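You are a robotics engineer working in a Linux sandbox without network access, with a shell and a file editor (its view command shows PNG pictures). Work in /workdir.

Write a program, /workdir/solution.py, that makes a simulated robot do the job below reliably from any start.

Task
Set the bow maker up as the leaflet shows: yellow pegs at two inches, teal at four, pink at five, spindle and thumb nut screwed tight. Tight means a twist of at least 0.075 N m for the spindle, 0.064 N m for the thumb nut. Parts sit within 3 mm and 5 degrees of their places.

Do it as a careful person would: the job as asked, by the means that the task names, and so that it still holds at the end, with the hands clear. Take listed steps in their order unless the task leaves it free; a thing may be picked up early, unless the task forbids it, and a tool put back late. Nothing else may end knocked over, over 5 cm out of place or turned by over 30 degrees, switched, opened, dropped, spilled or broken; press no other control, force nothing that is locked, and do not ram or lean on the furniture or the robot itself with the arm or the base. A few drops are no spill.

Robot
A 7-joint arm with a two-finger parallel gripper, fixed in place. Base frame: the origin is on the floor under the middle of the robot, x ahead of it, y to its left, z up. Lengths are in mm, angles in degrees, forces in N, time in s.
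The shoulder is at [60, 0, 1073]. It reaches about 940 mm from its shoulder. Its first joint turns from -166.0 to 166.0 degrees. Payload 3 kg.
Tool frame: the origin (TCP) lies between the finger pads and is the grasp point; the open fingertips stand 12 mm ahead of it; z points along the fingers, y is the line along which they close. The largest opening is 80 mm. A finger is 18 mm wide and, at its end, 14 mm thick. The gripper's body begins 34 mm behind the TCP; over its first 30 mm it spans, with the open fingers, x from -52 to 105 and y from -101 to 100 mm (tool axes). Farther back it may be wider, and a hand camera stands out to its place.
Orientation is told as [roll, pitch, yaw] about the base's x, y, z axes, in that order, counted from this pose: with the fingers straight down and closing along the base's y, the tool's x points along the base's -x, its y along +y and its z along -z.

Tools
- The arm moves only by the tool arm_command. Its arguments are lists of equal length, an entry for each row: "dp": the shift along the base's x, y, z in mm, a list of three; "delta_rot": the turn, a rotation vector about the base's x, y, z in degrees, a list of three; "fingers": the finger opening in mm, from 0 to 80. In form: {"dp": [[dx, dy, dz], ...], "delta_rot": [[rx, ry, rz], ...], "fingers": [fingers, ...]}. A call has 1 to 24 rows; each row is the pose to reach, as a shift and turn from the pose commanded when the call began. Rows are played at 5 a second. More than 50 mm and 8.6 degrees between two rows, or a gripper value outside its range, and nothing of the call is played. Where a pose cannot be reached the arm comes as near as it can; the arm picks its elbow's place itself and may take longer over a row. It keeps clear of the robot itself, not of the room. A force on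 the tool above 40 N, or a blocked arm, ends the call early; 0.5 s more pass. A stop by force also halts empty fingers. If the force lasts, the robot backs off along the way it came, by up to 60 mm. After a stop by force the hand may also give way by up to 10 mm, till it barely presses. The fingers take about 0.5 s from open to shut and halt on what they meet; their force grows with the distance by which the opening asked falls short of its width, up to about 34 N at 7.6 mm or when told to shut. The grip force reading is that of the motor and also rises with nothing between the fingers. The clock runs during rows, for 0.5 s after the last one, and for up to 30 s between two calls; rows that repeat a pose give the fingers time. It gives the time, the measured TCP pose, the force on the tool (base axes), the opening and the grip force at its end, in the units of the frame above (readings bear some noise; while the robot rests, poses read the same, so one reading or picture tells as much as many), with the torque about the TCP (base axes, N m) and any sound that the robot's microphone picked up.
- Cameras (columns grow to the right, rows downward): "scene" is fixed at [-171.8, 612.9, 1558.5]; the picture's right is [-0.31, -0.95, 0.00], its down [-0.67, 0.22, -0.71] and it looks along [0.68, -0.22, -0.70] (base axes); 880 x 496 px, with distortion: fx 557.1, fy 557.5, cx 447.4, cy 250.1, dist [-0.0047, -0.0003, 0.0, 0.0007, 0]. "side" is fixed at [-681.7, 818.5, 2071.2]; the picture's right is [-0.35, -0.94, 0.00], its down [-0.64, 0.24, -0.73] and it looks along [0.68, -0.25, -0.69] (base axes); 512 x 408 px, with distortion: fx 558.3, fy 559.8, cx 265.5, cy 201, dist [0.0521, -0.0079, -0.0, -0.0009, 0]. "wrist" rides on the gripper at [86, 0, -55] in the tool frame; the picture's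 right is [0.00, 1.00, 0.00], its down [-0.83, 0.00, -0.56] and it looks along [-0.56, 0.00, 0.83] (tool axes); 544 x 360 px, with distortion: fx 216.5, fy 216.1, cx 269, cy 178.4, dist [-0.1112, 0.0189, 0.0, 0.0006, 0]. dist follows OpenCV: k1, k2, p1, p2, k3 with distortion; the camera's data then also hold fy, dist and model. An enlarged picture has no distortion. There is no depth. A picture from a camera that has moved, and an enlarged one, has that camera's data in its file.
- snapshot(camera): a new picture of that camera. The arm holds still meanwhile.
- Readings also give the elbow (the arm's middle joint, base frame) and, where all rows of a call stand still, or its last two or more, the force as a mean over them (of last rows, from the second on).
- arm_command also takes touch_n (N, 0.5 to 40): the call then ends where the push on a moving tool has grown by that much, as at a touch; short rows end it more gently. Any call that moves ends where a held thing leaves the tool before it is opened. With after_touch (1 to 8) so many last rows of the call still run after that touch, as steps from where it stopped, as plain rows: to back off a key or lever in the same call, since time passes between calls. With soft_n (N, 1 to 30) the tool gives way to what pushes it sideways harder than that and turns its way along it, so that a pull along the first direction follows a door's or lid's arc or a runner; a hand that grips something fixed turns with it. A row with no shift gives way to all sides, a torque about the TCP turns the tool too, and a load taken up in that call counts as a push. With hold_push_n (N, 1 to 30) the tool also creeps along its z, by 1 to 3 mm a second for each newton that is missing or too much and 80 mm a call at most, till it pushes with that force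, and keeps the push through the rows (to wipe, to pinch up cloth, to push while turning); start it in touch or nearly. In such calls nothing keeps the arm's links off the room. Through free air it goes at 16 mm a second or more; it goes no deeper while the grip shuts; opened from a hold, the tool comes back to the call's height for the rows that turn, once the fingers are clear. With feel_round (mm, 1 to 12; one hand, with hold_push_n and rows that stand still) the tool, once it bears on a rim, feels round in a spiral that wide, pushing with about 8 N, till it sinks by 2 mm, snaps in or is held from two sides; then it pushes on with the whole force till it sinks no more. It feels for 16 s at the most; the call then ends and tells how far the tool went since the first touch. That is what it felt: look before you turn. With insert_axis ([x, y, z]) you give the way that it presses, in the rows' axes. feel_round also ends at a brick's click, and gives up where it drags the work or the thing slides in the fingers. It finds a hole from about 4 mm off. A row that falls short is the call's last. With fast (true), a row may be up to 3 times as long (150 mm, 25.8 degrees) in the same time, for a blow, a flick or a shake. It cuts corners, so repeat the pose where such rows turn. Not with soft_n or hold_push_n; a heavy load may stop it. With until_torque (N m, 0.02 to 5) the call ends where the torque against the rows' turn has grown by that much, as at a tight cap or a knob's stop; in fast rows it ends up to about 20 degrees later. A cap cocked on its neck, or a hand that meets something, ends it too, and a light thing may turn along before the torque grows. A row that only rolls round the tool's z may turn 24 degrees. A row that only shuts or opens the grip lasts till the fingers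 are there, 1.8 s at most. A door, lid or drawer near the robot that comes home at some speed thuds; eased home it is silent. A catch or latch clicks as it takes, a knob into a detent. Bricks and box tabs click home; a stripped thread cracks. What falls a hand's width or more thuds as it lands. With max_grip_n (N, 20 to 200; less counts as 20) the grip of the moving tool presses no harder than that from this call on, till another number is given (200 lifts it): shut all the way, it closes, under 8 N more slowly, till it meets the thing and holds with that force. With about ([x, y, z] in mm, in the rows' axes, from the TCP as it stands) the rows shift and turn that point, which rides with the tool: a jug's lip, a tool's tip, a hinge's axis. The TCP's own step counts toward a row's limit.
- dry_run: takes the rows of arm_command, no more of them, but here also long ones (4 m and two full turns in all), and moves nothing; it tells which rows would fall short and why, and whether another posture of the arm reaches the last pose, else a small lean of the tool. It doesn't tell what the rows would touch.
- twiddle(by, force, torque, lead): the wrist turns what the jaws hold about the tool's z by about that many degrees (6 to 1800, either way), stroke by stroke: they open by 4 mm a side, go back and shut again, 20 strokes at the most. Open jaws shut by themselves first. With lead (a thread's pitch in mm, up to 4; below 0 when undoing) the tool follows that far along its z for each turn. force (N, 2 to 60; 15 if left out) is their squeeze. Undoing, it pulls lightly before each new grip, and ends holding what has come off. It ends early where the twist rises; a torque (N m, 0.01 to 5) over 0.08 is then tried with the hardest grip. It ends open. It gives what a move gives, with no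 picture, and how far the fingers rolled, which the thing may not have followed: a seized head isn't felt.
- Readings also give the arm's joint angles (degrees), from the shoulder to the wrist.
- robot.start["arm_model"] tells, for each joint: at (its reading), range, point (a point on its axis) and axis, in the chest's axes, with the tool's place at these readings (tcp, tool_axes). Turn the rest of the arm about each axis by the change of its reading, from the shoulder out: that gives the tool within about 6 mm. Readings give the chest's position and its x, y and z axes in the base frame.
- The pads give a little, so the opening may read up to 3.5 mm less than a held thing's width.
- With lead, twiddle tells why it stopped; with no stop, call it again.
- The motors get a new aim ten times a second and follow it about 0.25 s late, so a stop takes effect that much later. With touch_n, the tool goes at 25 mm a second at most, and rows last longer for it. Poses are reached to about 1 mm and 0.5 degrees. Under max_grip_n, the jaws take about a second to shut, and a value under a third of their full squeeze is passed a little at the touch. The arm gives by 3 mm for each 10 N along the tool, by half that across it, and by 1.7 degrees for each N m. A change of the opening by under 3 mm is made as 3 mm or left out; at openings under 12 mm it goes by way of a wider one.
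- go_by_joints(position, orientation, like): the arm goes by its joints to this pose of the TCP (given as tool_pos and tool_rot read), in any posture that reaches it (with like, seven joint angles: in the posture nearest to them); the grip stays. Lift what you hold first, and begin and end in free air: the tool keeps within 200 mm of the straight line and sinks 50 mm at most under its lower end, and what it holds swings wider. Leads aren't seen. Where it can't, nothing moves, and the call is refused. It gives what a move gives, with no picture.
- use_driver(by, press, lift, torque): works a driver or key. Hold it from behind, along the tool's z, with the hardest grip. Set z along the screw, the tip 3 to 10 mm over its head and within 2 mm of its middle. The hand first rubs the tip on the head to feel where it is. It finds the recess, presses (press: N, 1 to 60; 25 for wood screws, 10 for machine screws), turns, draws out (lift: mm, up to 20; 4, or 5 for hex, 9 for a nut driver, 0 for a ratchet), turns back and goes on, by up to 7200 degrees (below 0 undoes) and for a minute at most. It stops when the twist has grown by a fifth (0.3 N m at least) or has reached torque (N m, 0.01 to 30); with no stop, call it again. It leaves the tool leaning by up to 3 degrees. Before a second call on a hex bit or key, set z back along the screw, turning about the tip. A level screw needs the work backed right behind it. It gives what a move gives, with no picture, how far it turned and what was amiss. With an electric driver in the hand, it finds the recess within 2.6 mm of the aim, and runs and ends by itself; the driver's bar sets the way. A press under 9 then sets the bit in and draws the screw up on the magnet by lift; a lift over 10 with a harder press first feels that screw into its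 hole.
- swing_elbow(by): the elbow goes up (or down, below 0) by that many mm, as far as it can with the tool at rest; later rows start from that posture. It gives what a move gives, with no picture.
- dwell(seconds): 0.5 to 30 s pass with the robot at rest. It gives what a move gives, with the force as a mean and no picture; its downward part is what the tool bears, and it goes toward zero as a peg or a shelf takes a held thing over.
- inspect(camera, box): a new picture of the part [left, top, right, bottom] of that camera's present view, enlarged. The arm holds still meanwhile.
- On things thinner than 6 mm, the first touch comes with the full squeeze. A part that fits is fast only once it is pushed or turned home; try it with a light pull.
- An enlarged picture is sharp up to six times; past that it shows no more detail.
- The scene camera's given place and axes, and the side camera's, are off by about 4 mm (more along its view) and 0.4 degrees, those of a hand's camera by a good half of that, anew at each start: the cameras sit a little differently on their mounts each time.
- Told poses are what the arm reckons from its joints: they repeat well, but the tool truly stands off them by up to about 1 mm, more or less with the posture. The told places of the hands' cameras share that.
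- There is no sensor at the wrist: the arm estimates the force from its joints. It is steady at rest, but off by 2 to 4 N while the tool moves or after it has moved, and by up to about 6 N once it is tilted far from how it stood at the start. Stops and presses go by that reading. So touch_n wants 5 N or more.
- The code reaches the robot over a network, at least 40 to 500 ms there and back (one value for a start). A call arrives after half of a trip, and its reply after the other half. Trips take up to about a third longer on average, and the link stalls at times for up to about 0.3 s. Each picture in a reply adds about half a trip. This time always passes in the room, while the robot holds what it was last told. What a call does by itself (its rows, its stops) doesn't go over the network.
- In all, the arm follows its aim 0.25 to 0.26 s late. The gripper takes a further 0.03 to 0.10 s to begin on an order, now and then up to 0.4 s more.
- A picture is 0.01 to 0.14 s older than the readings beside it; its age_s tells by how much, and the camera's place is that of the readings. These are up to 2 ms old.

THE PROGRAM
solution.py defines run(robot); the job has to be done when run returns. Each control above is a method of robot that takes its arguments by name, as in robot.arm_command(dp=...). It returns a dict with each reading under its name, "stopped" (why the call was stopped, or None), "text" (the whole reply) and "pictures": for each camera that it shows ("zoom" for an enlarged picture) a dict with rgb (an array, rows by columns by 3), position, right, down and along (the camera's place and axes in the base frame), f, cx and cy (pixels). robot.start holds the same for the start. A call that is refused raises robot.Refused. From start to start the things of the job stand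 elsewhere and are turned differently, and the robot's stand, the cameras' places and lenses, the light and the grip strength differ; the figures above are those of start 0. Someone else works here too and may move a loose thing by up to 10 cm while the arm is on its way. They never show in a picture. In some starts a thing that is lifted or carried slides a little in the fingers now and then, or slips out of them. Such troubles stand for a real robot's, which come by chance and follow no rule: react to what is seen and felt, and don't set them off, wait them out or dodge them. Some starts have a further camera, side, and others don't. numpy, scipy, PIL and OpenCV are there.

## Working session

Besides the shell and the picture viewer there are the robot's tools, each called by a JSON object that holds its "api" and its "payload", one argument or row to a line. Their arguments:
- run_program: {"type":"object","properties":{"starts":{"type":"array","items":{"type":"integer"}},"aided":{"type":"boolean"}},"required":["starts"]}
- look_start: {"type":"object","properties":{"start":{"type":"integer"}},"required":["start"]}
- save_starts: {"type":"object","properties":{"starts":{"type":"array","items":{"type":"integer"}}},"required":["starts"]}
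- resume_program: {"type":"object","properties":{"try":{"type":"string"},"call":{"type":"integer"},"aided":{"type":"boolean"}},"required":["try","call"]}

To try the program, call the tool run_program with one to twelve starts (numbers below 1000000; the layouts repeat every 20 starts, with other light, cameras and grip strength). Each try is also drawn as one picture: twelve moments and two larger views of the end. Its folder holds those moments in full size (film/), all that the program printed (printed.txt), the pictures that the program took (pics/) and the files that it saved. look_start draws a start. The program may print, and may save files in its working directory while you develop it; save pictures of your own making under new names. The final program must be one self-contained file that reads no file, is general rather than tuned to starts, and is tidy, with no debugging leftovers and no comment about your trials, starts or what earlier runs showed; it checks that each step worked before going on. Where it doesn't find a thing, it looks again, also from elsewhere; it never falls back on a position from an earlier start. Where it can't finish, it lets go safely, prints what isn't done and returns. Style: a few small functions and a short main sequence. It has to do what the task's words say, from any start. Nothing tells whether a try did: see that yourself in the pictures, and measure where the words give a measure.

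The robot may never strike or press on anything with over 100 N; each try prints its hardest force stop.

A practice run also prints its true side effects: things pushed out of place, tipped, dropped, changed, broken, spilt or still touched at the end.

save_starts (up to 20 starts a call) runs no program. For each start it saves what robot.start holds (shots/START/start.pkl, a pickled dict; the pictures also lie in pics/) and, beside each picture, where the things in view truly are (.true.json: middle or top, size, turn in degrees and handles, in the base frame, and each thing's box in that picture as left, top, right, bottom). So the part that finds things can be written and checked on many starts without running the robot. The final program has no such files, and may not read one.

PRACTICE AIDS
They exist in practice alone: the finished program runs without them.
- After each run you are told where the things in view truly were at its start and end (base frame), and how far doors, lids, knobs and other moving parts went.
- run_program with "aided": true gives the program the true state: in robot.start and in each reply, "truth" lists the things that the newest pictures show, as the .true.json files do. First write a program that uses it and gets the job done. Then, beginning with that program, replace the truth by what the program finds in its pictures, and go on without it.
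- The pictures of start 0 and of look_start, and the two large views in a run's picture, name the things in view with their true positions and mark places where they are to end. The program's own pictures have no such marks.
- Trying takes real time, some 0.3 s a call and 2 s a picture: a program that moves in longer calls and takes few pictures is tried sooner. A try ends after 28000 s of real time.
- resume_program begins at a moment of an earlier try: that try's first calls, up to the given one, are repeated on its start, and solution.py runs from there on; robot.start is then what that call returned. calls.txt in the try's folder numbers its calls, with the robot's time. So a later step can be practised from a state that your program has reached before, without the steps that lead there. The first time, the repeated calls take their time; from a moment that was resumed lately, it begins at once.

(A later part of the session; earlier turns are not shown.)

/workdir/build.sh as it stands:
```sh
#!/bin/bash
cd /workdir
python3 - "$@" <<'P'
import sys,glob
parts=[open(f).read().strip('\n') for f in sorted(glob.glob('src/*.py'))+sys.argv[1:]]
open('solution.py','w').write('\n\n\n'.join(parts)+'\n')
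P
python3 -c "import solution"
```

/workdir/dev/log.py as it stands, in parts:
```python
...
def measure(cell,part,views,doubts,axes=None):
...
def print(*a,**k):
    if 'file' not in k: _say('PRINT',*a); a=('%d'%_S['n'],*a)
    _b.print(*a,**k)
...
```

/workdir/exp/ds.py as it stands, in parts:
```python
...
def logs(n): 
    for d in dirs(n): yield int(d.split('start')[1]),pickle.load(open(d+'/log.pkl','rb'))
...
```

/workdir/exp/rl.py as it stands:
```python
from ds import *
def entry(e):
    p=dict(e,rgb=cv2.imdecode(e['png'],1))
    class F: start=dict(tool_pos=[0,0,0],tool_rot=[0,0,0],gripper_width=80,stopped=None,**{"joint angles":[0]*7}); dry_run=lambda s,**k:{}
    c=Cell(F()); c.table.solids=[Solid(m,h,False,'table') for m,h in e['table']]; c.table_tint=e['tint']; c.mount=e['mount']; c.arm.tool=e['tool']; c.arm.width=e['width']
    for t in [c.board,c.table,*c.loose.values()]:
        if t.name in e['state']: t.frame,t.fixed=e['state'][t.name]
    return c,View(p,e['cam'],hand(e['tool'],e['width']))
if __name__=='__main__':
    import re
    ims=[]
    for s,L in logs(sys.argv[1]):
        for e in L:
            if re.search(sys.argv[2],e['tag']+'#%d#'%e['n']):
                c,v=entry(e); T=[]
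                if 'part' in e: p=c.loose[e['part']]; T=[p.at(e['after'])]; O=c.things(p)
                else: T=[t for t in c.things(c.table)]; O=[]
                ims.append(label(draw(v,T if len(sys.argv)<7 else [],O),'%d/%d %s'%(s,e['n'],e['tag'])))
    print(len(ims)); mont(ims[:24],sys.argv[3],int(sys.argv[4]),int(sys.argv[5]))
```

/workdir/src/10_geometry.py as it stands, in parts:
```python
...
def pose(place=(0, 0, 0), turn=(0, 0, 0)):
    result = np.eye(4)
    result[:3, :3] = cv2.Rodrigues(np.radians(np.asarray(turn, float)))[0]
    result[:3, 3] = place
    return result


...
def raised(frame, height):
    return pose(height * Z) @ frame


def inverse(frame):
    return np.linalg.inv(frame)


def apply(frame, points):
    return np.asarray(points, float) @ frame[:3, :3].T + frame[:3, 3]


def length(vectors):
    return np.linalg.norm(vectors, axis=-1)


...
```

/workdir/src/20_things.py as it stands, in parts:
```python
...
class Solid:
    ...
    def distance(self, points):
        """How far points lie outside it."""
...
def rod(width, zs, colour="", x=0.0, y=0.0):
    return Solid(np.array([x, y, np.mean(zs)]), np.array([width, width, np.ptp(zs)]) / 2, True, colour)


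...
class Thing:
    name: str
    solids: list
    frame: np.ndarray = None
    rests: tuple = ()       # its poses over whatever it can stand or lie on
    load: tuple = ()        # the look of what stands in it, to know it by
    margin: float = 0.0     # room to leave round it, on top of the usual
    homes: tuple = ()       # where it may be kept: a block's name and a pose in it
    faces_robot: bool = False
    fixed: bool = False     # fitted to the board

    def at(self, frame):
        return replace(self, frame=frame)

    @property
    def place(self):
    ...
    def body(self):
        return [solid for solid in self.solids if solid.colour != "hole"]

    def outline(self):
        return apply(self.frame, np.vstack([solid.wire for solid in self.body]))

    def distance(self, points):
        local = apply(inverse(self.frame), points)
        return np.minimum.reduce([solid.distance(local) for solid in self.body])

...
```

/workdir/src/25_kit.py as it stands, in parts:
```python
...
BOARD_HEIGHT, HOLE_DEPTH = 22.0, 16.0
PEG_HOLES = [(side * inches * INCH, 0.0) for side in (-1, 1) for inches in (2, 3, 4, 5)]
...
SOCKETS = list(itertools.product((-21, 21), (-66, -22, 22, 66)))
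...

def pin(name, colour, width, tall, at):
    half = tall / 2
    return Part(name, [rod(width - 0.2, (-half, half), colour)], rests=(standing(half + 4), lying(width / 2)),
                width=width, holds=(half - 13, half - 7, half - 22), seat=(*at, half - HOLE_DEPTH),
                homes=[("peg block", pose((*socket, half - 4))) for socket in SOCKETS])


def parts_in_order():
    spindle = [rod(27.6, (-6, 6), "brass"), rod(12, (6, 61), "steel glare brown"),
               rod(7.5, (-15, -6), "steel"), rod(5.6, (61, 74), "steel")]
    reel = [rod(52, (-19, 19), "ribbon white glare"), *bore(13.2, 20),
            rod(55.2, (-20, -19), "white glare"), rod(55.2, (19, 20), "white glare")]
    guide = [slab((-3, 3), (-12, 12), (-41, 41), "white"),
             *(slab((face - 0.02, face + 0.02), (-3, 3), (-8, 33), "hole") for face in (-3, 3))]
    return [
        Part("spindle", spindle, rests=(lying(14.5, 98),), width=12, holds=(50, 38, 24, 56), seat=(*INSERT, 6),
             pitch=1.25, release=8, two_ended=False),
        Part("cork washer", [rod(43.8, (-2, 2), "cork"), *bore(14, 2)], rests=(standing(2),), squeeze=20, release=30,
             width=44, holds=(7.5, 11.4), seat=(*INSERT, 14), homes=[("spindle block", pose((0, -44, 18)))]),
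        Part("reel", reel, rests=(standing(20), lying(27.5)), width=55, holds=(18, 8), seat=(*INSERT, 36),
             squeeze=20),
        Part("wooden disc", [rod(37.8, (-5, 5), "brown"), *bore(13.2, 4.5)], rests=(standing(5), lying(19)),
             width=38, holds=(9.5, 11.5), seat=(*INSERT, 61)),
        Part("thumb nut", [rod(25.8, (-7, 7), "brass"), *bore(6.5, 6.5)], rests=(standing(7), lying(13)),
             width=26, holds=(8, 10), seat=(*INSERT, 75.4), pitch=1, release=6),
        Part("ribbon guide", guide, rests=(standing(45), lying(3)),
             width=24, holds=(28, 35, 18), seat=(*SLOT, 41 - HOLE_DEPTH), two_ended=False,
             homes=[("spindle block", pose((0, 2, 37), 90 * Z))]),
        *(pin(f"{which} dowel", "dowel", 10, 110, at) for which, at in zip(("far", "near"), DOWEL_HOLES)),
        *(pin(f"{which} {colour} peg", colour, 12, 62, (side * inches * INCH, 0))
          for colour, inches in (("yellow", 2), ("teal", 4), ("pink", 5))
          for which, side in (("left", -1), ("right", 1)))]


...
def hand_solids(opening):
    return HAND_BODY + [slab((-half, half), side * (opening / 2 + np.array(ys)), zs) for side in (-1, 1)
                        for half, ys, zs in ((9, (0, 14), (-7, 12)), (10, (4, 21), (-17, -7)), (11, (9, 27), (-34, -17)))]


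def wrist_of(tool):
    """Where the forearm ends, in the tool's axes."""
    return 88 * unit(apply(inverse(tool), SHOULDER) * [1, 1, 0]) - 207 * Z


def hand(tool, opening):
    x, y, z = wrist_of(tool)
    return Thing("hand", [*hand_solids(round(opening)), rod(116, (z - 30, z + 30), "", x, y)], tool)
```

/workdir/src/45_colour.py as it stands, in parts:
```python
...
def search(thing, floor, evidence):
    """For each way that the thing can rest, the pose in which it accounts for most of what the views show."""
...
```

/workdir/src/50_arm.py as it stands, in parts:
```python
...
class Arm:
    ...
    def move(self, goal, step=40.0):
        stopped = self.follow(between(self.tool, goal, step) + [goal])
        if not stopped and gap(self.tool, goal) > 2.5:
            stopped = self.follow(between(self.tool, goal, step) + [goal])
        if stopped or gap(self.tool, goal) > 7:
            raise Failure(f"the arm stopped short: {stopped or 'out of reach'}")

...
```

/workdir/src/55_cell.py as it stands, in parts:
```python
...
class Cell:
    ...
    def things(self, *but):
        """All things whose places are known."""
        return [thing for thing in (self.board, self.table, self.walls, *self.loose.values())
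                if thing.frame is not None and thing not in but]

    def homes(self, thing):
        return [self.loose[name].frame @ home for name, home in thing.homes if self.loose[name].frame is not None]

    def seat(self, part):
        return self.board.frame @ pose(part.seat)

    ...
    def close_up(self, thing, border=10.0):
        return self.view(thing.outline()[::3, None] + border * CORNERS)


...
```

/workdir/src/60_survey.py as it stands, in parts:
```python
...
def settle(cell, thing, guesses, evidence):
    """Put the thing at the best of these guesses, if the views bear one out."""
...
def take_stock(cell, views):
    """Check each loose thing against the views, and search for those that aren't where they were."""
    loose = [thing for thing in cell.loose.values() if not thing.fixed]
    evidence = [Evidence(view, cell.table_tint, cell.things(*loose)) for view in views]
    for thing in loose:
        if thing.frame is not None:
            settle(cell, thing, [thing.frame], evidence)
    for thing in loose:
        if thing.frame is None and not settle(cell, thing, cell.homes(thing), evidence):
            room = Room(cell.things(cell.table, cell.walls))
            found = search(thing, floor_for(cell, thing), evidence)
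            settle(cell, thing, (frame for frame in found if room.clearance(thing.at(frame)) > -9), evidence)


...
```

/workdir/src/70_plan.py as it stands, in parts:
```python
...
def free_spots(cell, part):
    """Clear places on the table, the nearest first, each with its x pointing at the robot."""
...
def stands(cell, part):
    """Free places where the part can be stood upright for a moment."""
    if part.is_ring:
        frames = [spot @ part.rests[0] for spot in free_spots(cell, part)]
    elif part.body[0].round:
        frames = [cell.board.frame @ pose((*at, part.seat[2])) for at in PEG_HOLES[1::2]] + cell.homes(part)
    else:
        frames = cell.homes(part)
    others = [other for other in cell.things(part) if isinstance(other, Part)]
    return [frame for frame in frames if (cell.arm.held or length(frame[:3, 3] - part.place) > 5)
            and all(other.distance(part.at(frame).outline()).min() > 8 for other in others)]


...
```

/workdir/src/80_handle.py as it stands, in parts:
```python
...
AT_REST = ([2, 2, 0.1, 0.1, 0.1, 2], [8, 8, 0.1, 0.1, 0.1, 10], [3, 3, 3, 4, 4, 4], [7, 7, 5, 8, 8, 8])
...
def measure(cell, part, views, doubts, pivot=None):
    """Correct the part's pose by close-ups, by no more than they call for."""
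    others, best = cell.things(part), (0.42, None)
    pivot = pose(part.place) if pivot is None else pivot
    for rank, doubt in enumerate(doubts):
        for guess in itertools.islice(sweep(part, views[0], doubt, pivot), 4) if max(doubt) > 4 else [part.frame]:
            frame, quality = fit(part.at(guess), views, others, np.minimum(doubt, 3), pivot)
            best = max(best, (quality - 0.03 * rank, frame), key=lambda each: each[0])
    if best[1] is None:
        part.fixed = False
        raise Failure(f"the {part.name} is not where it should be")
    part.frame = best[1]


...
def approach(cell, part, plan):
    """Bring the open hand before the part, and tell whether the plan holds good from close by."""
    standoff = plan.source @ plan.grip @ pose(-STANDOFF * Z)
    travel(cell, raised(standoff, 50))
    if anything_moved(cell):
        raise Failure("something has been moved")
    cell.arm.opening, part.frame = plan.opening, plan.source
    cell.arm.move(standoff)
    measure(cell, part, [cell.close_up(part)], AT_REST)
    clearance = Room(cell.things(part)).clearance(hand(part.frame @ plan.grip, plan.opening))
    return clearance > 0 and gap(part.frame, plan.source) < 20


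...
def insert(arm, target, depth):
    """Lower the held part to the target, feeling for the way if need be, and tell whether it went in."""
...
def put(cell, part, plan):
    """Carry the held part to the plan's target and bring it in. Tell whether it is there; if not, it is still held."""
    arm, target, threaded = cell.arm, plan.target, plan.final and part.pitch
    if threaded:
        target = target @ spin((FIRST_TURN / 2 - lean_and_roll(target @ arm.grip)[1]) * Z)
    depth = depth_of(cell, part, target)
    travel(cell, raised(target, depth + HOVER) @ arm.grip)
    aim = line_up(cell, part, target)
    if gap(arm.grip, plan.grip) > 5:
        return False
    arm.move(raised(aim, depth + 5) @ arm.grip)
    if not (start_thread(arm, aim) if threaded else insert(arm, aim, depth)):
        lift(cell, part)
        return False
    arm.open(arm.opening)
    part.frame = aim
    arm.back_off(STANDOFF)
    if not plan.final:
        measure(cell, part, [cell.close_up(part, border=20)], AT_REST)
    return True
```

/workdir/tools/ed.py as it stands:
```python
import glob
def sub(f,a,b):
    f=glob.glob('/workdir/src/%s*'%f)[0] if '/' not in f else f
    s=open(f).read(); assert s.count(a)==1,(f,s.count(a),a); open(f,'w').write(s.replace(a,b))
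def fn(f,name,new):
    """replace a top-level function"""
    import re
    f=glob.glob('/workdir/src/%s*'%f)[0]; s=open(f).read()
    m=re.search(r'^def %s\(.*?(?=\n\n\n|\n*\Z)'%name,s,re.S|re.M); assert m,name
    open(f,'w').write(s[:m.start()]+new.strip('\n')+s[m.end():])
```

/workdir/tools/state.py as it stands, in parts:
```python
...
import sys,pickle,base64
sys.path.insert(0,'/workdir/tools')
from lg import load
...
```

{"api": "run_program", "payload": {
  "starts": [0,2,4,9,11,13],
  "aided": true
}}

```text
start 0: the program ran to its end; ended at 851 s after 415 calls; force stops 0; side effects: none; picture: runs/019_start0/film.png
truly, at the start (base frame, mm): tall dowel middle [773.0, 233.0, 799.0], turned -54.0 degrees; tall dowel middle [797.0, 199.0, 799.0], turned -54.0 degrees; loop peg middle [737.0, 207.0, 775.0], turned -54.0 degrees; loop peg middle [691.0, 122.0, 775.0], turned -54.0 degrees; loop peg middle [702.0, 181.0, 775.0], turned -54.0 degrees; loop peg middle [762.0, 173.0, 775.0], turned -54.0 degrees; loop peg middle [666.0, 156.0, 775.0], turned -54.0 degrees; loop peg middle [726.0, 147.0, 775.0], turned -54.0 degrees; ribbon guide middle [231.0, 578.0, 785.0], turned 81.0 degrees; cork washer middle [224.0, 533.0, 766.0], turned -9.0 degrees; dotted ribbon reel middle [299.0, 354.0, 760.0], turned -161.0 degrees; wooden disc middle [411.0, 354.0, 745.0], turned -150.0 degrees; spindle middle [396.0, 771.0, 750.0], turned 173.0 degrees; thumb nut middle [463.0, 302.0, 747.0], turned -130.0 degrees; peg block middle [732.0, 177.0, 748.0], turned -54.0 degrees
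truly, at the end (base frame, mm): tall dowel middle [773.0, 233.0, 799.0], turned -54.0 degrees; tall dowel middle [797.0, 199.0, 799.0], turned -54.0 degrees; loop peg middle [737.0, 207.0, 775.0], turned -54.0 degrees; loop peg middle [691.0, 122.0, 775.0], turned -54.0 degrees; loop peg middle [702.0, 181.0, 775.0], turned -54.0 degrees; loop peg middle [762.0, 173.0, 775.0], turned -54.0 degrees; loop peg middle [666.0, 156.0, 775.0], turned -54.0 degrees; loop peg middle [726.0, 147.0, 775.0], turned -54.0 degrees; ribbon guide middle [231.0, 585.0, 785.0], turned 81.0 degrees; cork washer middle [397.0, 522.0, 776.0], turned -120.0 degrees; dotted ribbon reel middle [299.0, 354.0, 760.0], turned -161.0 degrees; wooden disc middle [411.0, 354.0, 745.0], turned -150.0 degrees; spindle middle [397.0, 522.0, 798.0], turned 103.0 degrees; thumb nut middle [463.0, 302.0, 747.0], turned -130.0 degrees
127 the cork washer is not where it should be
168 the cork washer was not found
208 the cork washer was not found
248 the cork washer was not found
288 the cork washer was not found
329 the cork washer was not found
369 the cork washer was not found
409 the cork washer was not found
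415 Not done: cork washer, reel, wooden disc, thumb nut, ribbon guide, far dowel, near dowel, left yellow peg, right yellow peg, left teal peg, right teal peg, left pink peg, right pink peg

start 2: the program ran to its end; ended at 989 s after 442 calls; force stops 0; side effects: none; picture: runs/019_start2/film.png
truly, at the start (base frame, mm): tall dowel middle [772.0, 280.0, 799.0], turned -20.0 degrees; tall dowel middle [812.0, 266.0, 799.0], turned -20.0 degrees; loop peg middle [757.0, 239.0, 775.0], turned -20.0 degrees; loop peg middle [767.0, 142.0, 775.0], turned -20.0 degrees; loop peg middle [742.0, 197.0, 775.0], turned -20.0 degrees; loop peg middle [797.0, 224.0, 775.0], turned -20.0 degrees; loop peg middle [727.0, 156.0, 775.0], turned -20.0 degrees; loop peg middle [782.0, 183.0, 775.0], turned -20.0 degrees; ribbon guide middle [353.0, 647.0, 785.0], turned 45.0 degrees; cork washer middle [320.0, 614.0, 766.0], turned -45.0 degrees; dotted ribbon reel middle [720.0, 410.0, 760.0], turned 83.0 degrees; wooden disc middle [407.0, 392.0, 745.0], turned 80.0 degrees; spindle middle [399.0, 614.0, 750.0], turned -21.0 degrees; thumb nut middle [489.0, 310.0, 747.0], turned 139.0 degrees
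truly, at the end (base frame, mm): tall dowel middle [772.0, 280.0, 799.0], turned -20.0 degrees; tall dowel middle [812.0, 266.0, 799.0], turned -20.0 degrees; loop peg middle [757.0, 239.0, 775.0], turned -20.0 degrees; loop peg middle [767.0, 142.0, 775.0], turned -20.0 degrees; loop peg middle [742.0, 197.0, 775.0], turned -20.0 degrees; loop peg middle [797.0, 224.0, 775.0], turned -20.0 degrees; loop peg middle [727.0, 156.0, 775.0], turned -20.0 degrees; loop peg middle [782.0, 183.0, 775.0], turned -20.0 degrees; ribbon guide middle [353.0, 647.0, 785.0], turned 45.0 degrees; cork washer middle [432.0, 557.0, 776.0], turned 180.0 degrees; dotted ribbon reel middle [720.0, 410.0, 760.0], turned 83.0 degrees; wooden disc middle [407.0, 392.0, 745.0], turned 80.0 degrees; spindle middle [433.0, 557.0, 798.0], turned 161.0 degrees; thumb nut middle [489.0, 310.0, 747.0], turned 139.0 degrees
154 the cork washer is not where it should be
195 the cork washer was not found
235 the cork washer was not found
275 the cork washer was not found
315 the cork washer was not found
355 the cork washer was not found
395 the cork washer was not found
435 the cork washer was not found
442 Not done: cork washer, reel, wooden disc, thumb nut, ribbon guide, far dowel, near dowel, left yellow peg, right yellow peg, left teal peg, right teal peg, left pink peg, right pink peg

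start 4: the program ran to its end; ended at 947 s after 547 calls; force stops 0; side effects: none; picture: runs/019_start4/film.png
truly, at the start (base frame, mm): tall dowel middle [641.0, 200.0, 799.0], turned -49.0 degrees; tall dowel middle [669.0, 169.0, 799.0], turned -49.0 degrees; loop peg middle [608.0, 171.0, 775.0], turned -49.0 degrees; loop peg middle [569.0, 82.0, 775.0], turned -49.0 degrees; loop peg middle [575.0, 142.0, 775.0], turned -49.0 degrees; loop peg middle [635.0, 140.0, 775.0], turned -49.0 degrees; loop peg middle [541.0, 114.0, 775.0], turned -49.0 degrees; loop peg middle [602.0, 111.0, 775.0], turned -49.0 degrees; ribbon guide middle [250.0, 608.0, 785.0], turned 48.0 degrees; cork washer middle [219.0, 574.0, 766.0], turned -42.0 degrees; dotted ribbon reel middle [198.0, 472.0, 760.0], turned 123.0 degrees; wooden disc middle [506.0, 464.0, 745.0], turned 118.0 degrees; spindle middle [172.0, 704.0, 750.0], turned -131.0 degrees; thumb nut middle [369.0, 348.0, 747.0], turned 73.0 degrees; spindle block middle [249.0, 607.0, 756.0], turned -42.0 degrees; leaflet middle [597.0, 543.0, 888.0], turned -46.0 degrees
truly, at the end (base frame, mm): tall dowel middle [641.0, 200.0, 799.0], turned -49.0 degrees; tall dowel middle [669.0, 169.0, 799.0], turned -49.0 degrees; loop peg middle [608.0, 171.0, 775.0], turned -49.0 degrees; loop peg middle [569.0, 82.0, 775.0], turned -49.0 degrees; loop peg middle [575.0, 142.0, 775.0], turned -49.0 degrees; loop peg middle [635.0, 140.0, 775.0], turned -49.0 degrees; loop peg middle [541.0, 114.0, 775.0], turned -49.0 degrees; loop peg middle [602.0, 111.0, 775.0], turned -49.0 degrees; ribbon guide middle [250.0, 608.0, 785.0], turned 48.0 degrees; cork washer middle [326.0, 522.0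, 776.0], turned -165.0 degrees; dotted ribbon reel middle [198.0, 472.0, 760.0], turned 123.0 degrees; wooden disc middle [506.0, 464.0, 745.0], turned 118.0 degrees; spindle middle [327.0, 522.0, 798.0], turned -77.0 degrees; thumb nut middle [369.0, 348.0, 747.0], turned 73.0 degrees; leaflet middle [597.0, 543.0, 888.0], turned -46.0 degrees; peg block middle [605.0, 141.0, 748.0], turned -49.0 degrees
62 the spindle slipped out of the fingers
258 the cork washer is not where it should be
299 the cork washer was not found
339 the cork washer was not found
379 the cork washer was not found
420 the cork washer was not found
460 the cork washer was not found
500 the cork washer was not found
541 the cork washer was not found
547 Not done: cork washer, reel, wooden disc, thumb nut, ribbon guide, far dowel, near dowel, left yellow peg, right yellow peg, left teal peg, right teal peg, left pink peg, right pink peg

start 9: the program ran to its end; ended at 851 s after 462 calls; force stops 0; side effects: none; picture: runs/019_start9/film.png
truly, at the start (base frame, mm): tall dowel middle [696.0, 280.0, 799.0], turned -24.0 degrees; tall dowel middle [734.0, 262.0, 799.0], turned -24.0 degrees; loop peg middle [678.0, 240.0, 775.0], turned -24.0 degrees; loop peg middle [680.0, 142.0, 775.0], turned -24.0 degrees; loop peg middle [660.0, 200.0, 775.0], turned -24.0 degrees; loop peg middle [716.0, 222.0, 775.0], turned -24.0 degrees; loop peg middle [641.0, 160.0, 775.0], turned -24.0 degrees; loop peg middle [698.0, 182.0, 775.0], turned -24.0 degrees; ribbon guide middle [239.0, 601.0, 785.0], turned 43.0 degrees; cork washer middle [205.0, 570.0, 766.0], turned -47.0 degrees; dotted ribbon reel middle [426.0, 223.0, 760.0], turned 122.0 degrees; wooden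 disc middle [561.0, 442.0, 745.0], turned -69.0 degrees; spindle middle [376.0, 687.0, 750.0], turned -144.0 degrees; thumb nut middle [498.0, 187.0, 747.0], turned -51.0 degrees; spindle block middle [237.0, 600.0, 756.0], turned -47.0 degrees
truly, at the end (base frame, mm): tall dowel middle [696.0, 280.0, 799.0], turned -24.0 degrees; tall dowel middle [734.0, 262.0, 799.0], turned -24.0 degrees; loop peg middle [678.0, 240.0, 775.0], turned -24.0 degrees; loop peg middle [680.0, 142.0, 775.0], turned -24.0 degrees; loop peg middle [660.0, 200.0, 775.0], turned -24.0 degrees; loop peg middle [716.0, 222.0, 775.0], turned -24.0 degrees; loop peg middle [641.0, 160.0, 775.0], turned -24.0 degrees; loop peg middle [698.0, 182.0, 775.0], turned -24.0 degrees; ribbon guide middle [239.0, 601.0, 785.0], turned 43.0 degrees; cork washer middle [362.0, 486.0, 776.0], turned -165.0 degrees; dotted ribbon reel middle [426.0, 223.0, 760.0], turned 122.0 degrees; wooden disc middle [561.0, 442.0, 745.0], turned -69.0 degrees; spindle middle [362.0, 487.0, 798.0], turned 52.0 degrees; thumb nut middle [498.0, 187.0, 747.0], turned -51.0 degrees; leaflet middle [635.0, 536.0, 888.0], turned -45.0 degrees; peg block middle [688.0, 211.0, 748.0], turned -24.0 degrees
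159 the cork washer is not where it should be
200 the cork washer was not found
240 the cork washer was not found
294 the cork washer was not found
335 the cork washer was not found
375 the cork washer was not found
415 the cork washer was not found
456 the cork washer was not found
462 Not done: cork washer, reel, wooden disc, thumb nut, ribbon guide, far dowel, near dowel, left yellow peg, right yellow peg, left teal peg, right teal peg, left pink peg, right pink peg

start 11: the program ran to its end; ended at 814 s after 443 calls; force stops 0; side effects: none; picture: runs/019_start11/film.png
truly, at the start (base frame, mm): tall dowel middle [825.0, 266.0, 799.0], turned -33.0 degrees; tall dowel middle [860.0, 244.0, 799.0], turned -33.0 degrees; loop peg middle [801.0, 229.0, 775.0], turned -33.0 degrees; loop peg middle [789.0, 133.0, 775.0], turned -33.0 degrees; loop peg middle [777.0, 192.0, 775.0], turned -33.0 degrees; loop peg middle [836.0, 207.0, 775.0], turned -33.0 degrees; loop peg middle [753.0, 155.0, 775.0], turned -33.0 degrees; loop peg middle [813.0, 170.0, 775.0], turned -33.0 degrees; ribbon guide middle [270.0, 472.0, 785.0], turned 68.0 degrees; cork washer middle [254.0, 429.0, 766.0], turned -22.0 degrees; dotted ribbon reel middle [377.0, 278.0, 760.0], turned -156.0 degrees; wooden disc middle [593.0, 96.0, 745.0], turned -131.0 degrees; spindle middle [485.0, 526.0, 750.0], turned 17.0 degrees; thumb nut middle [476.0, 233.0, 747.0], turned -140.0 degrees; spindle block middle [270.0, 470.0, 756.0], turned -22.0 degrees
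truly, at the end (base frame, mm): tall dowel middle [825.0, 266.0, 799.0], turned -33.0 degrees; tall dowel middle [860.0, 244.0, 799.0], turned -33.0 degrees; loop peg middle [801.0, 229.0, 775.0], turned -33.0 degrees; loop peg middle [789.0, 133.0, 775.0], turned -33.0 degrees; loop peg middle [777.0, 192.0, 775.0], turned -33.0 degrees; loop peg middle [836.0, 207.0, 775.0], turned -33.0 degrees; loop peg middle [753.0, 155.0, 775.0], turned -33.0 degrees; loop peg middle [813.0, 170.0, 775.0], turned -33.0 degrees; ribbon guide middle [270.0, 472.0, 785.0], turned 68.0 degrees; cork washer middle [397.0, 451.0, 776.0], turned -165.0 degrees; dotted ribbon reel middle [377.0, 278.0, 760.0], turned -156.0 degrees; wooden disc middle [593.0, 96.0, 745.0], turned -131.0 degrees; spindle middle [397.0, 451.0, 798.0], turned -178.0 degrees; thumb nut middle [476.0, 233.0, 747.0], turned -140.0 degrees; spindle block middle [270.0, 470.0, 756.0], turned -22.0 degrees; leaflet middle [638.0, 528.0, 888.0], turned -42.0 degrees
154 the cork washer is not where it should be
195 the cork washer was not found
235 there is no room to move the cork washer
275 the cork washer was not found
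316 the cork washer was not found
356 the cork washer was not found
396 the cork washer was not found
437 the cork washer was not found
443 Not done: cork washer, reel, wooden disc, thumb nut, ribbon guide, far dowel, near dowel, left yellow peg, right yellow peg, left teal peg, right teal peg, left pink peg, right pink peg

start 13: the program ran to its end; ended at 801 s after 440 calls; force stops 0; side effects: none; picture: runs/019_start13/film.png
truly, at the start (base frame, mm): tall dowel middle [739.0, 209.0, 799.0], turned -13.0 degrees; tall dowel middle [780.0, 200.0, 799.0], turned -13.0 degrees; loop peg middle [729.0, 166.0, 775.0], turned -13.0 degrees; loop peg middle [751.0, 71.0, 775.0], turned -13.0 degrees; loop peg middle [720.0, 123.0, 775.0], turned -13.0 degrees; loop peg middle [770.0, 157.0, 775.0], turned -13.0 degrees; loop peg middle [710.0, 80.0, 775.0], turned -13.0 degrees; loop peg middle [761.0, 114.0, 775.0], turned -13.0 degrees; ribbon guide middle [404.0, 649.0, 785.0], turned 56.0 degrees; cork washer middle [379.0, 611.0, 766.0], turned -34.0 degrees; dotted ribbon reel middle [412.0, 311.0, 760.0], turned -106.0 degrees; wooden disc middle [267.0, 541.0, 745.0], turned -64.0 degrees; spindle middle [510.0, 556.0, 750.0], turned -28.0 degrees; thumb nut middle [594.0, 161.0, 747.0], turned 63.0 degrees
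truly, at the end (base frame, mm): tall dowel middle [739.0, 209.0, 799.0], turned -13.0 degrees; tall dowel middle [780.0, 200.0, 799.0], turned -13.0 degrees; loop peg middle [729.0, 166.0, 775.0], turned -13.0 degrees; loop peg middle [751.0, 71.0, 775.0], turned -13.0 degrees; loop peg middle [720.0, 123.0, 775.0], turned -13.0 degrees; loop peg middle [770.0, 157.0, 775.0], turned -13.0 degrees; loop peg middle [710.0, 80.0, 775.0], turned -13.0 degrees; loop peg middle [761.0, 114.0, 775.0], turned -13.0 degrees; ribbon guide middle [404.0, 649.0, 785.0], turned 56.0 degrees; cork washer middle [433.0, 487.0, 776.0], turned -180.0 degrees; dotted ribbon reel middle [412.0, 311.0, 760.0], turned -106.0 degrees; wooden disc middle [267.0, 541.0, 745.0], turned -64.0 degrees; spindle middle [433.0, 487.0, 798.0], turned 135.0 degrees; thumb nut middle [594.0, 161.0, 747.0], turned 63.0 degrees
152 the cork washer is not where it should be
193 the cork washer was not found
233 the cork washer was not found
273 the cork washer was not found
313 the cork washer was not found
353 the cork washer was not found
394 the cork washer was not found
434 the cork washer was not found
440 Not done: cork washer, reel, wooden disc, thumb nut, ribbon guide, far dowel, near dowel, left yellow peg, right yellow peg, left teal peg, right teal peg, left pink peg, right pink peg
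```

```bash
cd /workdir; cat > tools/d.sh <<'E'
#!/bin/bash
# d.sh RUN start from to [exclude regex] [include regex]
awk -v a=$3 -v b=$4 '$1>=a && $1<=b' /workdir/runs/$(printf %03d $1)_start$2/dev.txt | grep -v -E "${5:-zzzz}" | grep -E "${6:-.}" | sed -E 's/^ *([0-9]+) +[0-9.]+ +/\1 /; s/arm_ //; s/, /,/g; s/\.0([], ])/\1/g; s/-0([], ])/0\1/g; s/ +$//; s/stopped in row ([0-9]+): the force on the tool changed by as much as was asked;[a-z ]*/touch@\1 /' | cut -c1-${W:-200}
E
tools/d.sh 19 0 108 127; tools/d.sh 19 4 50 100 'survey|withdraw|travel|let_go' | head -40
```

```text
108 take/shut 2 [222.1,534.6,777.9] [-0.1,0.2,-128.8] err [-0.1,-0.1,-0.1] F [1.4,-1.1,-1.4] w 42.9 j7 -135.1
109 take/lift/feel 5 [222.2,534.6,800.1] [-0.1,0.2,-128.8] err [0.1,0,0.2] F [-0.5,-1.6,-1.8] w 42.9 j7 -136.5
113 put/travel 4 [221.9,534.5,885.7] [-0.1,0.2,-128.8] err [-0.3,-0.1,0.6] F [0.4,-0.8,-0.3] w 42.9 j7 -142.9
114 put/travel 16 [397.4,522.2,884.5] [-0.2,0,120] err [0.2,0,-0.6] F [0.4,-2.2,-1.7] w 42.9 j7 -56.7
115 put/travel 2 [397.2,522.5,869.6] [0.1,0.3,119.5] err [0,0.3,-0.3] F [0.6,-0.5,0] w 42.9 j7 -55.7
116 MEASURE hand cork washer d [-0.5,-0.2,0.1] [0,0.1,0] q [0.81] 0.83 # 6 vs truth [-1,1.1,-0.4]
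116 AIM [0.08,0.23,0] 0.71
117 put 2 [397.3,521.9,861] [0.1,0.3,120.1] err [0,0,0] F [0.9,0.8,-2] w 42.9 j7 -56
118 put/insert/feel 18 [397.2,522.1,817] [-0.2,0,120] err [-0.1,0.2,0.5] F [0.6,-1.2,0] w 42.9 j7 -54.9
119 put/insert 1 [397.2,522,817] [-0.2,0,120] err [-0.1,0.1,0] F [0.6,-1.1,-0.1] w 42.9 j7 -54.9
120 put/open 1 [397.2,522,817.1] [-0.2,0,119.5] err [0,0,0.1] F [0.5,-1.1,0.8] w 54 j7 -54.4
121 put/back_off 4 [397.4,521.4,871.9] [-0.2,0,119.5] err [0.4,-0.5,-0.2] F [1.1,-0.6,-1] w 54 j7 -55.6
122 PLAN cork washer final cost 4.6 grip [0,0,11.4] 0/-42 > 0/-42 3.5s
124 approach/travel 9 [397.1,522.9,922.4] [0.4,-0.1,60] err [0,0.3,0] F [0.5,-1.5,-1.3] w 54 j7 -1.1
126 approach 3 [397.4,522.2,872] [-0.1,0,60.1] err [0.3,-0.4,-0.4] F [0.9,-0.2,-0.3] w 54 j7 -1.1
127 MEASURE rest cork washer d [0,0,0] [0,0,0] q [0.3] 0.48 # 6 vs truth [0.1,0.6,30]
127 PRINT the cork washer is not where it should be
53 PLAN spindle stopover cost 9.3 grip [7.3,0,24] 11/-21 > 8/-107 4.1s
57 approach 3 [170.9,699,809] [-1.2,-11.4,103.6] err [-0.4,-0.3,-0.3] F [1.6,2.4,1.8] w 22.2 j7 -38.9
58 MEASURE rest spindle d [0.3,0,0] [0,0,1.1] q [0.65] 0.68 # 7 vs truth [-0.2,2.5,-2.9]
59 take 2 [172.3,702.4,795.3] [-1.3,-11.4,104.5] err [0.5,0.1,0.7] F [0.7,1.9,2.4] w 22.2 j7 -39.9
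60 take/feel 11 [170.3,710.5,755.2] [-1.3,-11.4,104.5] err [-0.4,0.2,-0.2] F [0.8,2,2.2] w 22.2 j7 -39.7
61 take/shut 2 [170.2,710.4,755.1] [-1.3,-11.4,105] err [-0.1,-0.1,-0.1] F [0.8,2.6,3.2] w 11 j7 -40.2
62 take/lift/feel 4 [170.3,710.4,774.4] [-1.3,-11.5,105] err [0.1,0,0.3] F [0.6,1.9,1.7] w 1 j7 -39.7
62 PRINT the spindle slipped out of the fingers
79 STOCK {'spindle': [202,731,755]}
82 dry_run short row 4,5,6 (row 4: joint 6 at its end (1 is at the shoulder); short by 56 mm and 15 degrees; no clear posture reach
83 dry_run short row 3,4,5 (row 3: joint 4,6 at its end (1 is at the shoulder); short by 33 mm and 9 degrees; no clear posture rea
87 PLAN spindle stopover cost 5.1 grip [7.3,0,50] 8/-39 > 8/-110 7.1s
91 approach 3 [195.5,672.6,808.9] [-0.1,-8,84] err [0.1,-0.2,-0.4] F [-0.2,3.4,2.3] w 22.4 j7 -21.8
92 MEASURE rest spindle d [0.3,4.7,-2.1] [4.4,0.3,1.5] q [0.57] 0.76 # 7 vs truth [0.6,3.7,-3.8]
99 PLAN spindle stopover cost 8.9 grip [8.3,0,24] 12/-38 > 8/-107 5.0s
```

```bash
cd /workdir && tools/d.sh 19 0 99 107; cat > exp/tr.py <<'E'
# tr.py RUN[:starts] regex : when did the truth of things change
from rl import *
import re
for s,L in logs(sys.argv[1]):
    last={}
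    for e in L:
        now={}
        for x in e['truth'] or []:
            if re.search(sys.argv[2],x['name']): now.setdefault(x['name'],[]).append(x)
        for n,xs in now.items():
            for x in xs:
                if all(length(np.subtract(x['centre'],y))>1.5 for y in last.get(n,[])):
                    if n in last and e['n']>45: print(s,e['n'],e['tag'],'|',n,x['centre'],x.get('tilt'),x['yaw'])
                    last.setdefault(n,[]).append(x['centre'])
E
python3 exp/tr.py 19 'guide|block|leaflet|reel|disc|nut'
```

```text
99 PLAN cork washer final cost 4.2 grip [0,0,11.4] 0/112 > 0/17 3.4s
101 approach/travel 22 [273.3,529.5,883.1] [-0.6,-0.3,164.2] err [-0.5,-0.3,-0.1] F [1.6,-0.1,-0.6] w 22.4 j7 -86.1
102 approach/travel 10 [223.3,532.6,882.4] [0.3,0.4,-129.2] err [0,-0.1,0] F [1.2,-0.6,-1.2] w 22.4 j7 -142.1
104 approach 3 [223.1,532.9,832.5] [0.1,-0.2,-129.3] err [-0.2,0.2,0.1] F [0.8,-1.3,-0.6] w 54.3 j7 -138.4
105 MEASURE rest cork washer d [-1.2,1.6,0] [0,0,0] q [0.82] 0.84 # 5 vs truth [-0.9,0.3,0]
106 take 2 [222.6,534.3,816.5] [0.1,-0.2,-129.3] err [0.5,0,-0.9] F [1.7,-0.1,-1.1] w 54.3 j7 -137.1
107 take/feel 10 [222.2,534.7,778] [-0.1,0.2,-129.3] err [0.1,0.4,0.6] F [1.2,-1.4,-1.4] w 54.3 j7 -134.7
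0 50 hand spindle | ribbon guide [231.0, 585.0, 785.0] 9 81.0
0 73 hand spindle | spindle block [230.0, 578.0, 756.0] 0 -9.0
```

```bash
cd /workdir && tools/d.sh 19 0 33 50; python3 - <<'P'
import sys; sys.path.insert(0,'exp')
from rl import *
for s,L in logs('19:0'):
    for e in L[:9]:
        print(e['n'],e['tag'],[(x['centre'],x['tilt']) for x in e['truth'] if 'guide' in x['name']])
        if e['tag']=='rest spindle':
            c,v=entry(e); g=c.loose['ribbon guide']
            for b in (0,55): h=hand(e['tool']@pose(b*Z),22); print([round(s.distance(apply(inverse(h.frame),g.outline())).min()) for s in h.solids])
P
```

```text
33 STOCK {}
34 PLAN spindle stopover cost 16.1 grip [-10.2,0,50] 39/112 > 58/30 7.0s
36 approach/travel 22 [444.5,560.8,891] [-23.1,18.7,175.3] err [0.2,0.3,0.6] F [1.7,0.2,0.7] w 80.2 j7 -94.6
37 approach/travel 9 [357,727.3,848.9] [0.1,40.1,-132.5] err [-0.5,-0.1,-0.9] F [2.8,0.4,1] w 80.2 j7 -106.6
39 approach 3 [358.2,727.7,799.6] [0,40,-132.3] err [0.7,0.3,-0.2] F [2.2,0.1,1.4] w 22 j7 -102.3
40 MEASURE rest spindle d [-0.7,1.1,0] [0,0,0.1] q [0.65] 0.71 # 6 vs truth [-0.7,-0.3,0.4]
41 take 2 [363.3,735.4,788.7] [0,40,-132.2] err [-0.1,-0.2,0.4] F [2,0.2,0.5] w 22 j7 -103.9
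42 take/feel 11 [380.8,754.5,758.6] [0,40,-132.3] err [0.1,-0.1,0.9] F [1.4,0.3,1.4] w 22 j7 -109.3
43 take/shut 2 [380.4,754.6,758] [0,40,-132.6] err [-0.4,0.1,-0.6] F [2.2,-0.3,2.2] w 11.4 j7 -108.9
44 take/lift/feel 3 [380.7,754,771.3] [0,39.9,-132.6] err [0.3,-0.6,-0.7] F [1.3,1.3,-1.3] w 11.4 j7 -109.6
46 put/travel 4 [380,754.7,856.1] [0,39.9,-132.6] err [-0.7,0.7,-0.2] F [2.8,-0.1,0.3] w 11.4 j7 -114.9
47 put/travel 22 [585.1,349.9,857.2] [-19.7,-53.3,111.5] err [0.5,-0.1,0.9] F [2.4,3,0.4] w 11.4 j7 -69.1
48 put/travel 3 [603.2,313.1,856.4] [-0.1,-57.9,90.1] err [0,-0.1,0.1] F [1.8,2.8,0.8] w 11.4 j7 -66.7
49 put/travel 2 [603.1,313.4,841.1] [0.7,-58,88.9] err [-0.1,0.2,0] F [2.9,2.3,0.3] w 11.4 j7 -67.2
50 MEASURE hand spindle d [-0.3,-0.4,1] [-0.1,0.6,0] q [0.76] 0.83 # 6 vs truth [0.5,2.3,1.2]
50 AIM [0.64,0.88,0] 0.58
33 survey [([231.0, 578.0, 785.0], 0)]
33 survey [([231.0, 578.0, 785.0], 0)]
33 survey [([231.0, 578.0, 785.0], 0)]
33 survey [([231.0, 578.0, 785.0], 0)]
38 wide [([231.0, 578.0, 785.0], 0)]
40 rest spindle [([231.0, 578.0, 785.0], 0)]
[124, 97, 92, 203, 158, 78, 53, 178, 171, 161, 176, 169, 157, 34]
[159, 126, 127, 224, 178, 91, 52, 213, 206, 195, 211, 204, 192, 6]
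50 hand spindle [([231.0, 585.0, 785.0], 9)]
57 rest spindle [([231.0, 585.0, 785.0], 9)]
[415, 435, 472, 513, 511, 510, 526, 474, 488, 497, 446, 452, 454, 512]
[377, 394, 437, 479, 477, 470, 483, 446, 458, 467, 416, 420, 421, 465]
61 wide [([231.0, 585.0, 785.0], 9)]
```

```bash
cd /workdir && python3 - <<'P'
import sys; sys.path.insert(0,'/workdir/tools')
from ed import *
fn('25','hand','''
def hand(tool, opening):
    """The hand with the wrist, which bulges out to the left."""
    wrist = wrist_of(tool)
    joint = [rod(width, (z - half, z + half), "", x, y) for x, y, z in (wrist, wrist + 0.7 * np.cross(Z, wrist))
             for width, half in ((136, 25), (96, 50))]
    return Thing("hand", hand_solids(round(opening)) + joint, tool)
''')
sub('80','''    for rank, doubt in enumerate(doubts):''','''    for doubt, handicap in zip(doubts, (0, 0.02, 0.08, 0.11)):''')
sub('80','quality - 0.03 * rank','quality - handicap')
sub('80','''    cell.arm.opening, part.frame = plan.opening, plan.source
    cell.arm.move(standoff)
    measure(cell, part, [cell.close_up(part)], AT_REST)''','''    cell.arm.opening, part.frame = plan.opening, plan.source
    from_above = cell.close_up(part)
    cell.arm.move(standoff)
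    measure(cell, part, [cell.close_up(part), from_above], AT_REST)''')
sub('80','''    part.frame = aim
''','''    part.frame = cell.seat(part) if plan.final and not threaded else aim
''')
sub('55','''    def homes(self, thing):
        return [self.loose[name].frame @ home for name, home in thing.homes if self.loose[name].frame is not None]
''','''    def homes(self, thing):
        """The poses in which it can stand in a hole or on a post."""
        bases = {base.name: base.frame for base in self.things()}
        return [bases[name] @ home for name, home in thing.homes if name in bases]
''')
sub('20',"# where it may be kept: a block's name and a pose in it","# where it may stand: the name of a block or the board, and a pose on it")
sub('25','''                homes=[("peg block", pose((*socket, half - 4))) for socket in SOCKETS])''','''                homes=[*spare_holes(half - HOLE_DEPTH), *(("peg block", pose((*socket, half - 4))) for socket in SOCKETS)])''')
sub('25','''def pin(''','''def spare_holes(height):
    return [("board", pose((*at, height))) for at in PEG_HOLES[1::2]]


def pin(''')
sub('25','pitch=1.25, release=8, two_ended=False)','pitch=1.25, release=8, two_ended=False, homes=spare_holes(6))')
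sub('70','''    if part.is_ring:
        frames = [spot @ part.rests[0] for spot in free_spots(cell, part)]
    elif part.body[0].round:
        frames = [cell.board.frame @ pose((*at, part.seat[2])) for at in PEG_HOLES[1::2]] + cell.homes(part)
    else:
        frames = cell.homes(part)
''','''    frames = [spot @ part.rests[0] for spot in free_spots(cell, part)] if part.is_ring else cell.homes(part)
''')
sub('60','''        if thing.frame is None and not settle(cell, thing, cell.homes(thing), evidence):''','''        seats = [raised(cell.seat(thing), height) for height in (0, 10)] if thing in cell.parts else []
        if thing.frame is None and not settle(cell, thing, cell.homes(thing) + seats, evidence):''')
P
./build.sh dev/log.py; (timeout 570 python3 exp/t9.py 12:1,2,3,5,6,8 5 > /tmp/a.txt 2>&1 & timeout 570 python3 exp/t9.py 12:10,12,14,15,16,18 5 > /tmp/b.txt 2>&1; wait; cat /tmp/a.txt /tmp/b.txt | paste - - | sed "s/missing \[\] \['spindle'\]//")
```

```text
1  18	    s c5.7 g7,38 8/-68>8/-109 z806 | s c14.1 g-11,50 49/54>48/82 z873 | wd c5.6 g0,12 0/-49>0/-45 z872 55
2  19	    s c11.9 g-19,0 7/-137>7/-15 z888 | s c10.5 g10,50 40/-121>57/-119 z872 60
3  15	    s c5.0 g0,0 8/25>8/45 z803 | s c12.5 g-10,38 49/-118>48/-111 z848 50
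5  15	    s c5.6 g-8,38 17/-82>17/79 z826 | s c13.7 g-11,50 49/54>48/42 z873 61
6  15	    s c4.6 g8,38 16/-72>16/-99 z807 | s c16.5 g-10,50 39/53>58/37 z873 55
8  15	    s c7.8 g-8,0 17/-81>17/83 z832 | s c12.0 g8,38 40/-124>58/-115 z847 64
10  17	    s c9.2 g-19,0 16/24>7/-44 z823 | s c13.0 g-10,38 49/-115>48/-115 z849 54
12  17	    s c9.5 g-19,0 16/-30>7/-15 z823 | s c12.0 g-10,50 39/56>58/38 z872 64
14  16	    s c8.6 g-19,0 7/-60>16/-20 z823 | s c14.8 g-11,50 49/43>48/104 z873 51
15  14	    s c4.6 g5,24 8/-21>8/-107 z805 | s c13.8 g-11,50 49/54>48/34 z873 | wd c6.7 g0,12 15/-44>15/-47 z871 | fd c8.1 g0,42 30/-12>29/6 z930 | nd c7.8 g0,42 30/-32>29/-26 z890 55
16  16	    s c8.6 g-5,24 7/-80>7/72 z826 | s c11.0 g8,38 40/-121>57/-107 z847 71
18  16	    s c7.4 g-9,50 22/69>22/31 z806 | s c8.9 g-10,50 39/25>58/44 z872 53
```

{"api": "run_program", "payload": {
  "starts": [0,4],
  "aided": true
}}

```text
start 0: the program ran to its end; ended at 1361 s after 677 calls; force stops 0; side effects: none; picture: runs/020_start0/film.png
truly, at the start (base frame, mm): tall dowel middle [773.0, 233.0, 799.0], turned -54.0 degrees; tall dowel middle [797.0, 199.0, 799.0], turned -54.0 degrees; loop peg middle [737.0, 207.0, 775.0], turned -54.0 degrees; loop peg middle [691.0, 122.0, 775.0], turned -54.0 degrees; loop peg middle [702.0, 181.0, 775.0], turned -54.0 degrees; loop peg middle [762.0, 173.0, 775.0], turned -54.0 degrees; loop peg middle [666.0, 156.0, 775.0], turned -54.0 degrees; loop peg middle [726.0, 147.0, 775.0], turned -54.0 degrees; ribbon guide middle [231.0, 578.0, 785.0], turned 81.0 degrees; cork washer middle [224.0, 533.0, 766.0], turned -9.0 degrees; dotted ribbon reel middle [299.0, 354.0, 760.0], turned -161.0 degrees; wooden disc middle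 [411.0, 354.0, 745.0], turned -150.0 degrees; spindle middle [396.0, 771.0, 750.0], turned 173.0 degrees; thumb nut middle [463.0, 302.0, 747.0], turned -130.0 degrees; peg block middle [732.0, 177.0, 748.0], turned -54.0 degrees
truly, at the end (base frame, mm): tall dowel middle [557.0, 385.0, 801.0], turned -31.0 degrees; tall dowel middle [542.0, 370.0, 802.0], turned -33.0 degrees; loop peg middle [622.0, 306.0, 777.0], turned -52.0 degrees; loop peg middle [514.0, 413.0, 777.0], turned -30.0 degrees; loop peg middle [478.0, 450.0, 777.0], turned -32.0 degrees; loop peg middle [586.0, 342.0, 777.0], turned -17.0 degrees; loop peg middle [460.0, 467.0, 777.0], turned 56.0 degrees; loop peg middle [640.0, 288.0, 777.0], turned -62.0 degrees; ribbon guide middle [433.0, 486.0, 787.0], turned 135.0 degrees; cork washer middle [397.0, 522.0, 776.0], turned 169.0 degrees; dotted ribbon reel middle [397.0, 522.0, 798.0], turned -171.0 degrees; wooden disc middle [397.0, 521.0, 823.0], turned -145.0 degrees; spindle middle [397.0, 522.0, 798.0], turned 103.0 degrees; thumb nut middle [397.0, 522.0, 838.0], turned 20.0 degrees
442 something has been moved
483 the left teal peg was not found
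523 the left teal peg was not found
677 The bow maker is set up.

start 4: the program ran to its end; ended at 1292 s after 692 calls; force stops 1, the hardest at 49 N; side effects: none; picture: runs/020_start4/film.png
truly, at the start (base frame, mm): tall dowel middle [641.0, 200.0, 799.0], turned -49.0 degrees; tall dowel middle [669.0, 169.0, 799.0], turned -49.0 degrees; loop peg middle [608.0, 171.0, 775.0], turned -49.0 degrees; loop peg middle [569.0, 82.0, 775.0], turned -49.0 degrees; loop peg middle [575.0, 142.0, 775.0], turned -49.0 degrees; loop peg middle [635.0, 140.0, 775.0], turned -49.0 degrees; loop peg middle [541.0, 114.0, 775.0], turned -49.0 degrees; loop peg middle [602.0, 111.0, 775.0], turned -49.0 degrees; ribbon guide middle [250.0, 608.0, 785.0], turned 48.0 degrees; cork washer middle [219.0, 574.0, 766.0], turned -42.0 degrees; dotted ribbon reel middle [198.0, 472.0, 760.0], turned 123.0 degrees; wooden disc middle [506.0, 464.0, 745.0], turned 118.0 degrees; spindle middle [172.0, 704.0, 750.0], turned -131.0 degrees; thumb nut middle [369.0, 348.0, 747.0], turned 73.0 degrees; spindle block middle [249.0, 607.0, 756.0], turned -42.0 degrees; leaflet middle [597.0, 543.0, 888.0], turned -46.0 degrees
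truly, at the end (base frame, mm): tall dowel middle [473.0, 371.0, 801.0], turned -32.0 degrees; tall dowel middle [487.0, 385.0, 801.0], turned -16.0 degrees; loop peg middle [443.0, 413.0, 777.0], turned -30.0 degrees; loop peg middle [515.0, 342.0, 777.0], turned -49.0 degrees; loop peg middle [551.0, 306.0, 777.0], turned -44.0 degrees; loop peg middle [407.0, 450.0, 777.0], turned -44.0 degrees; loop peg middle [390.0, 468.0, 777.0], turned 32.0 degrees; loop peg middle [569.0, 288.0, 777.0], turned -44.0 degrees; ribbon guide middle [362.0, 486.0, 787.0], turned 135.0 degrees; cork washer middle [327.0, 522.0, 776.0], turned -134.0 degrees; dotted ribbon reel middle [326.0, 522.0, 798.0], turned 105.0 degrees; wooden disc middle [326.0, 521.0, 823.0], turned 134.0 degrees; spindle middle [327.0, 522.0, 798.0], turned 56.0 degrees; thumb nut middle [327.0, 522.0, 837.0], turned 175.0 degrees; leaflet middle [597.0, 543.0, 888.0], turned -46.0 degrees; peg block middle [605.0, 141.0, 748.0], turned -49.0 degrees
82 the spindle slipped out of the fingers
144 the spindle slipped out of the fingers
340 the thumb nut slipped out of the fingers
692 The bow maker is set up.
```

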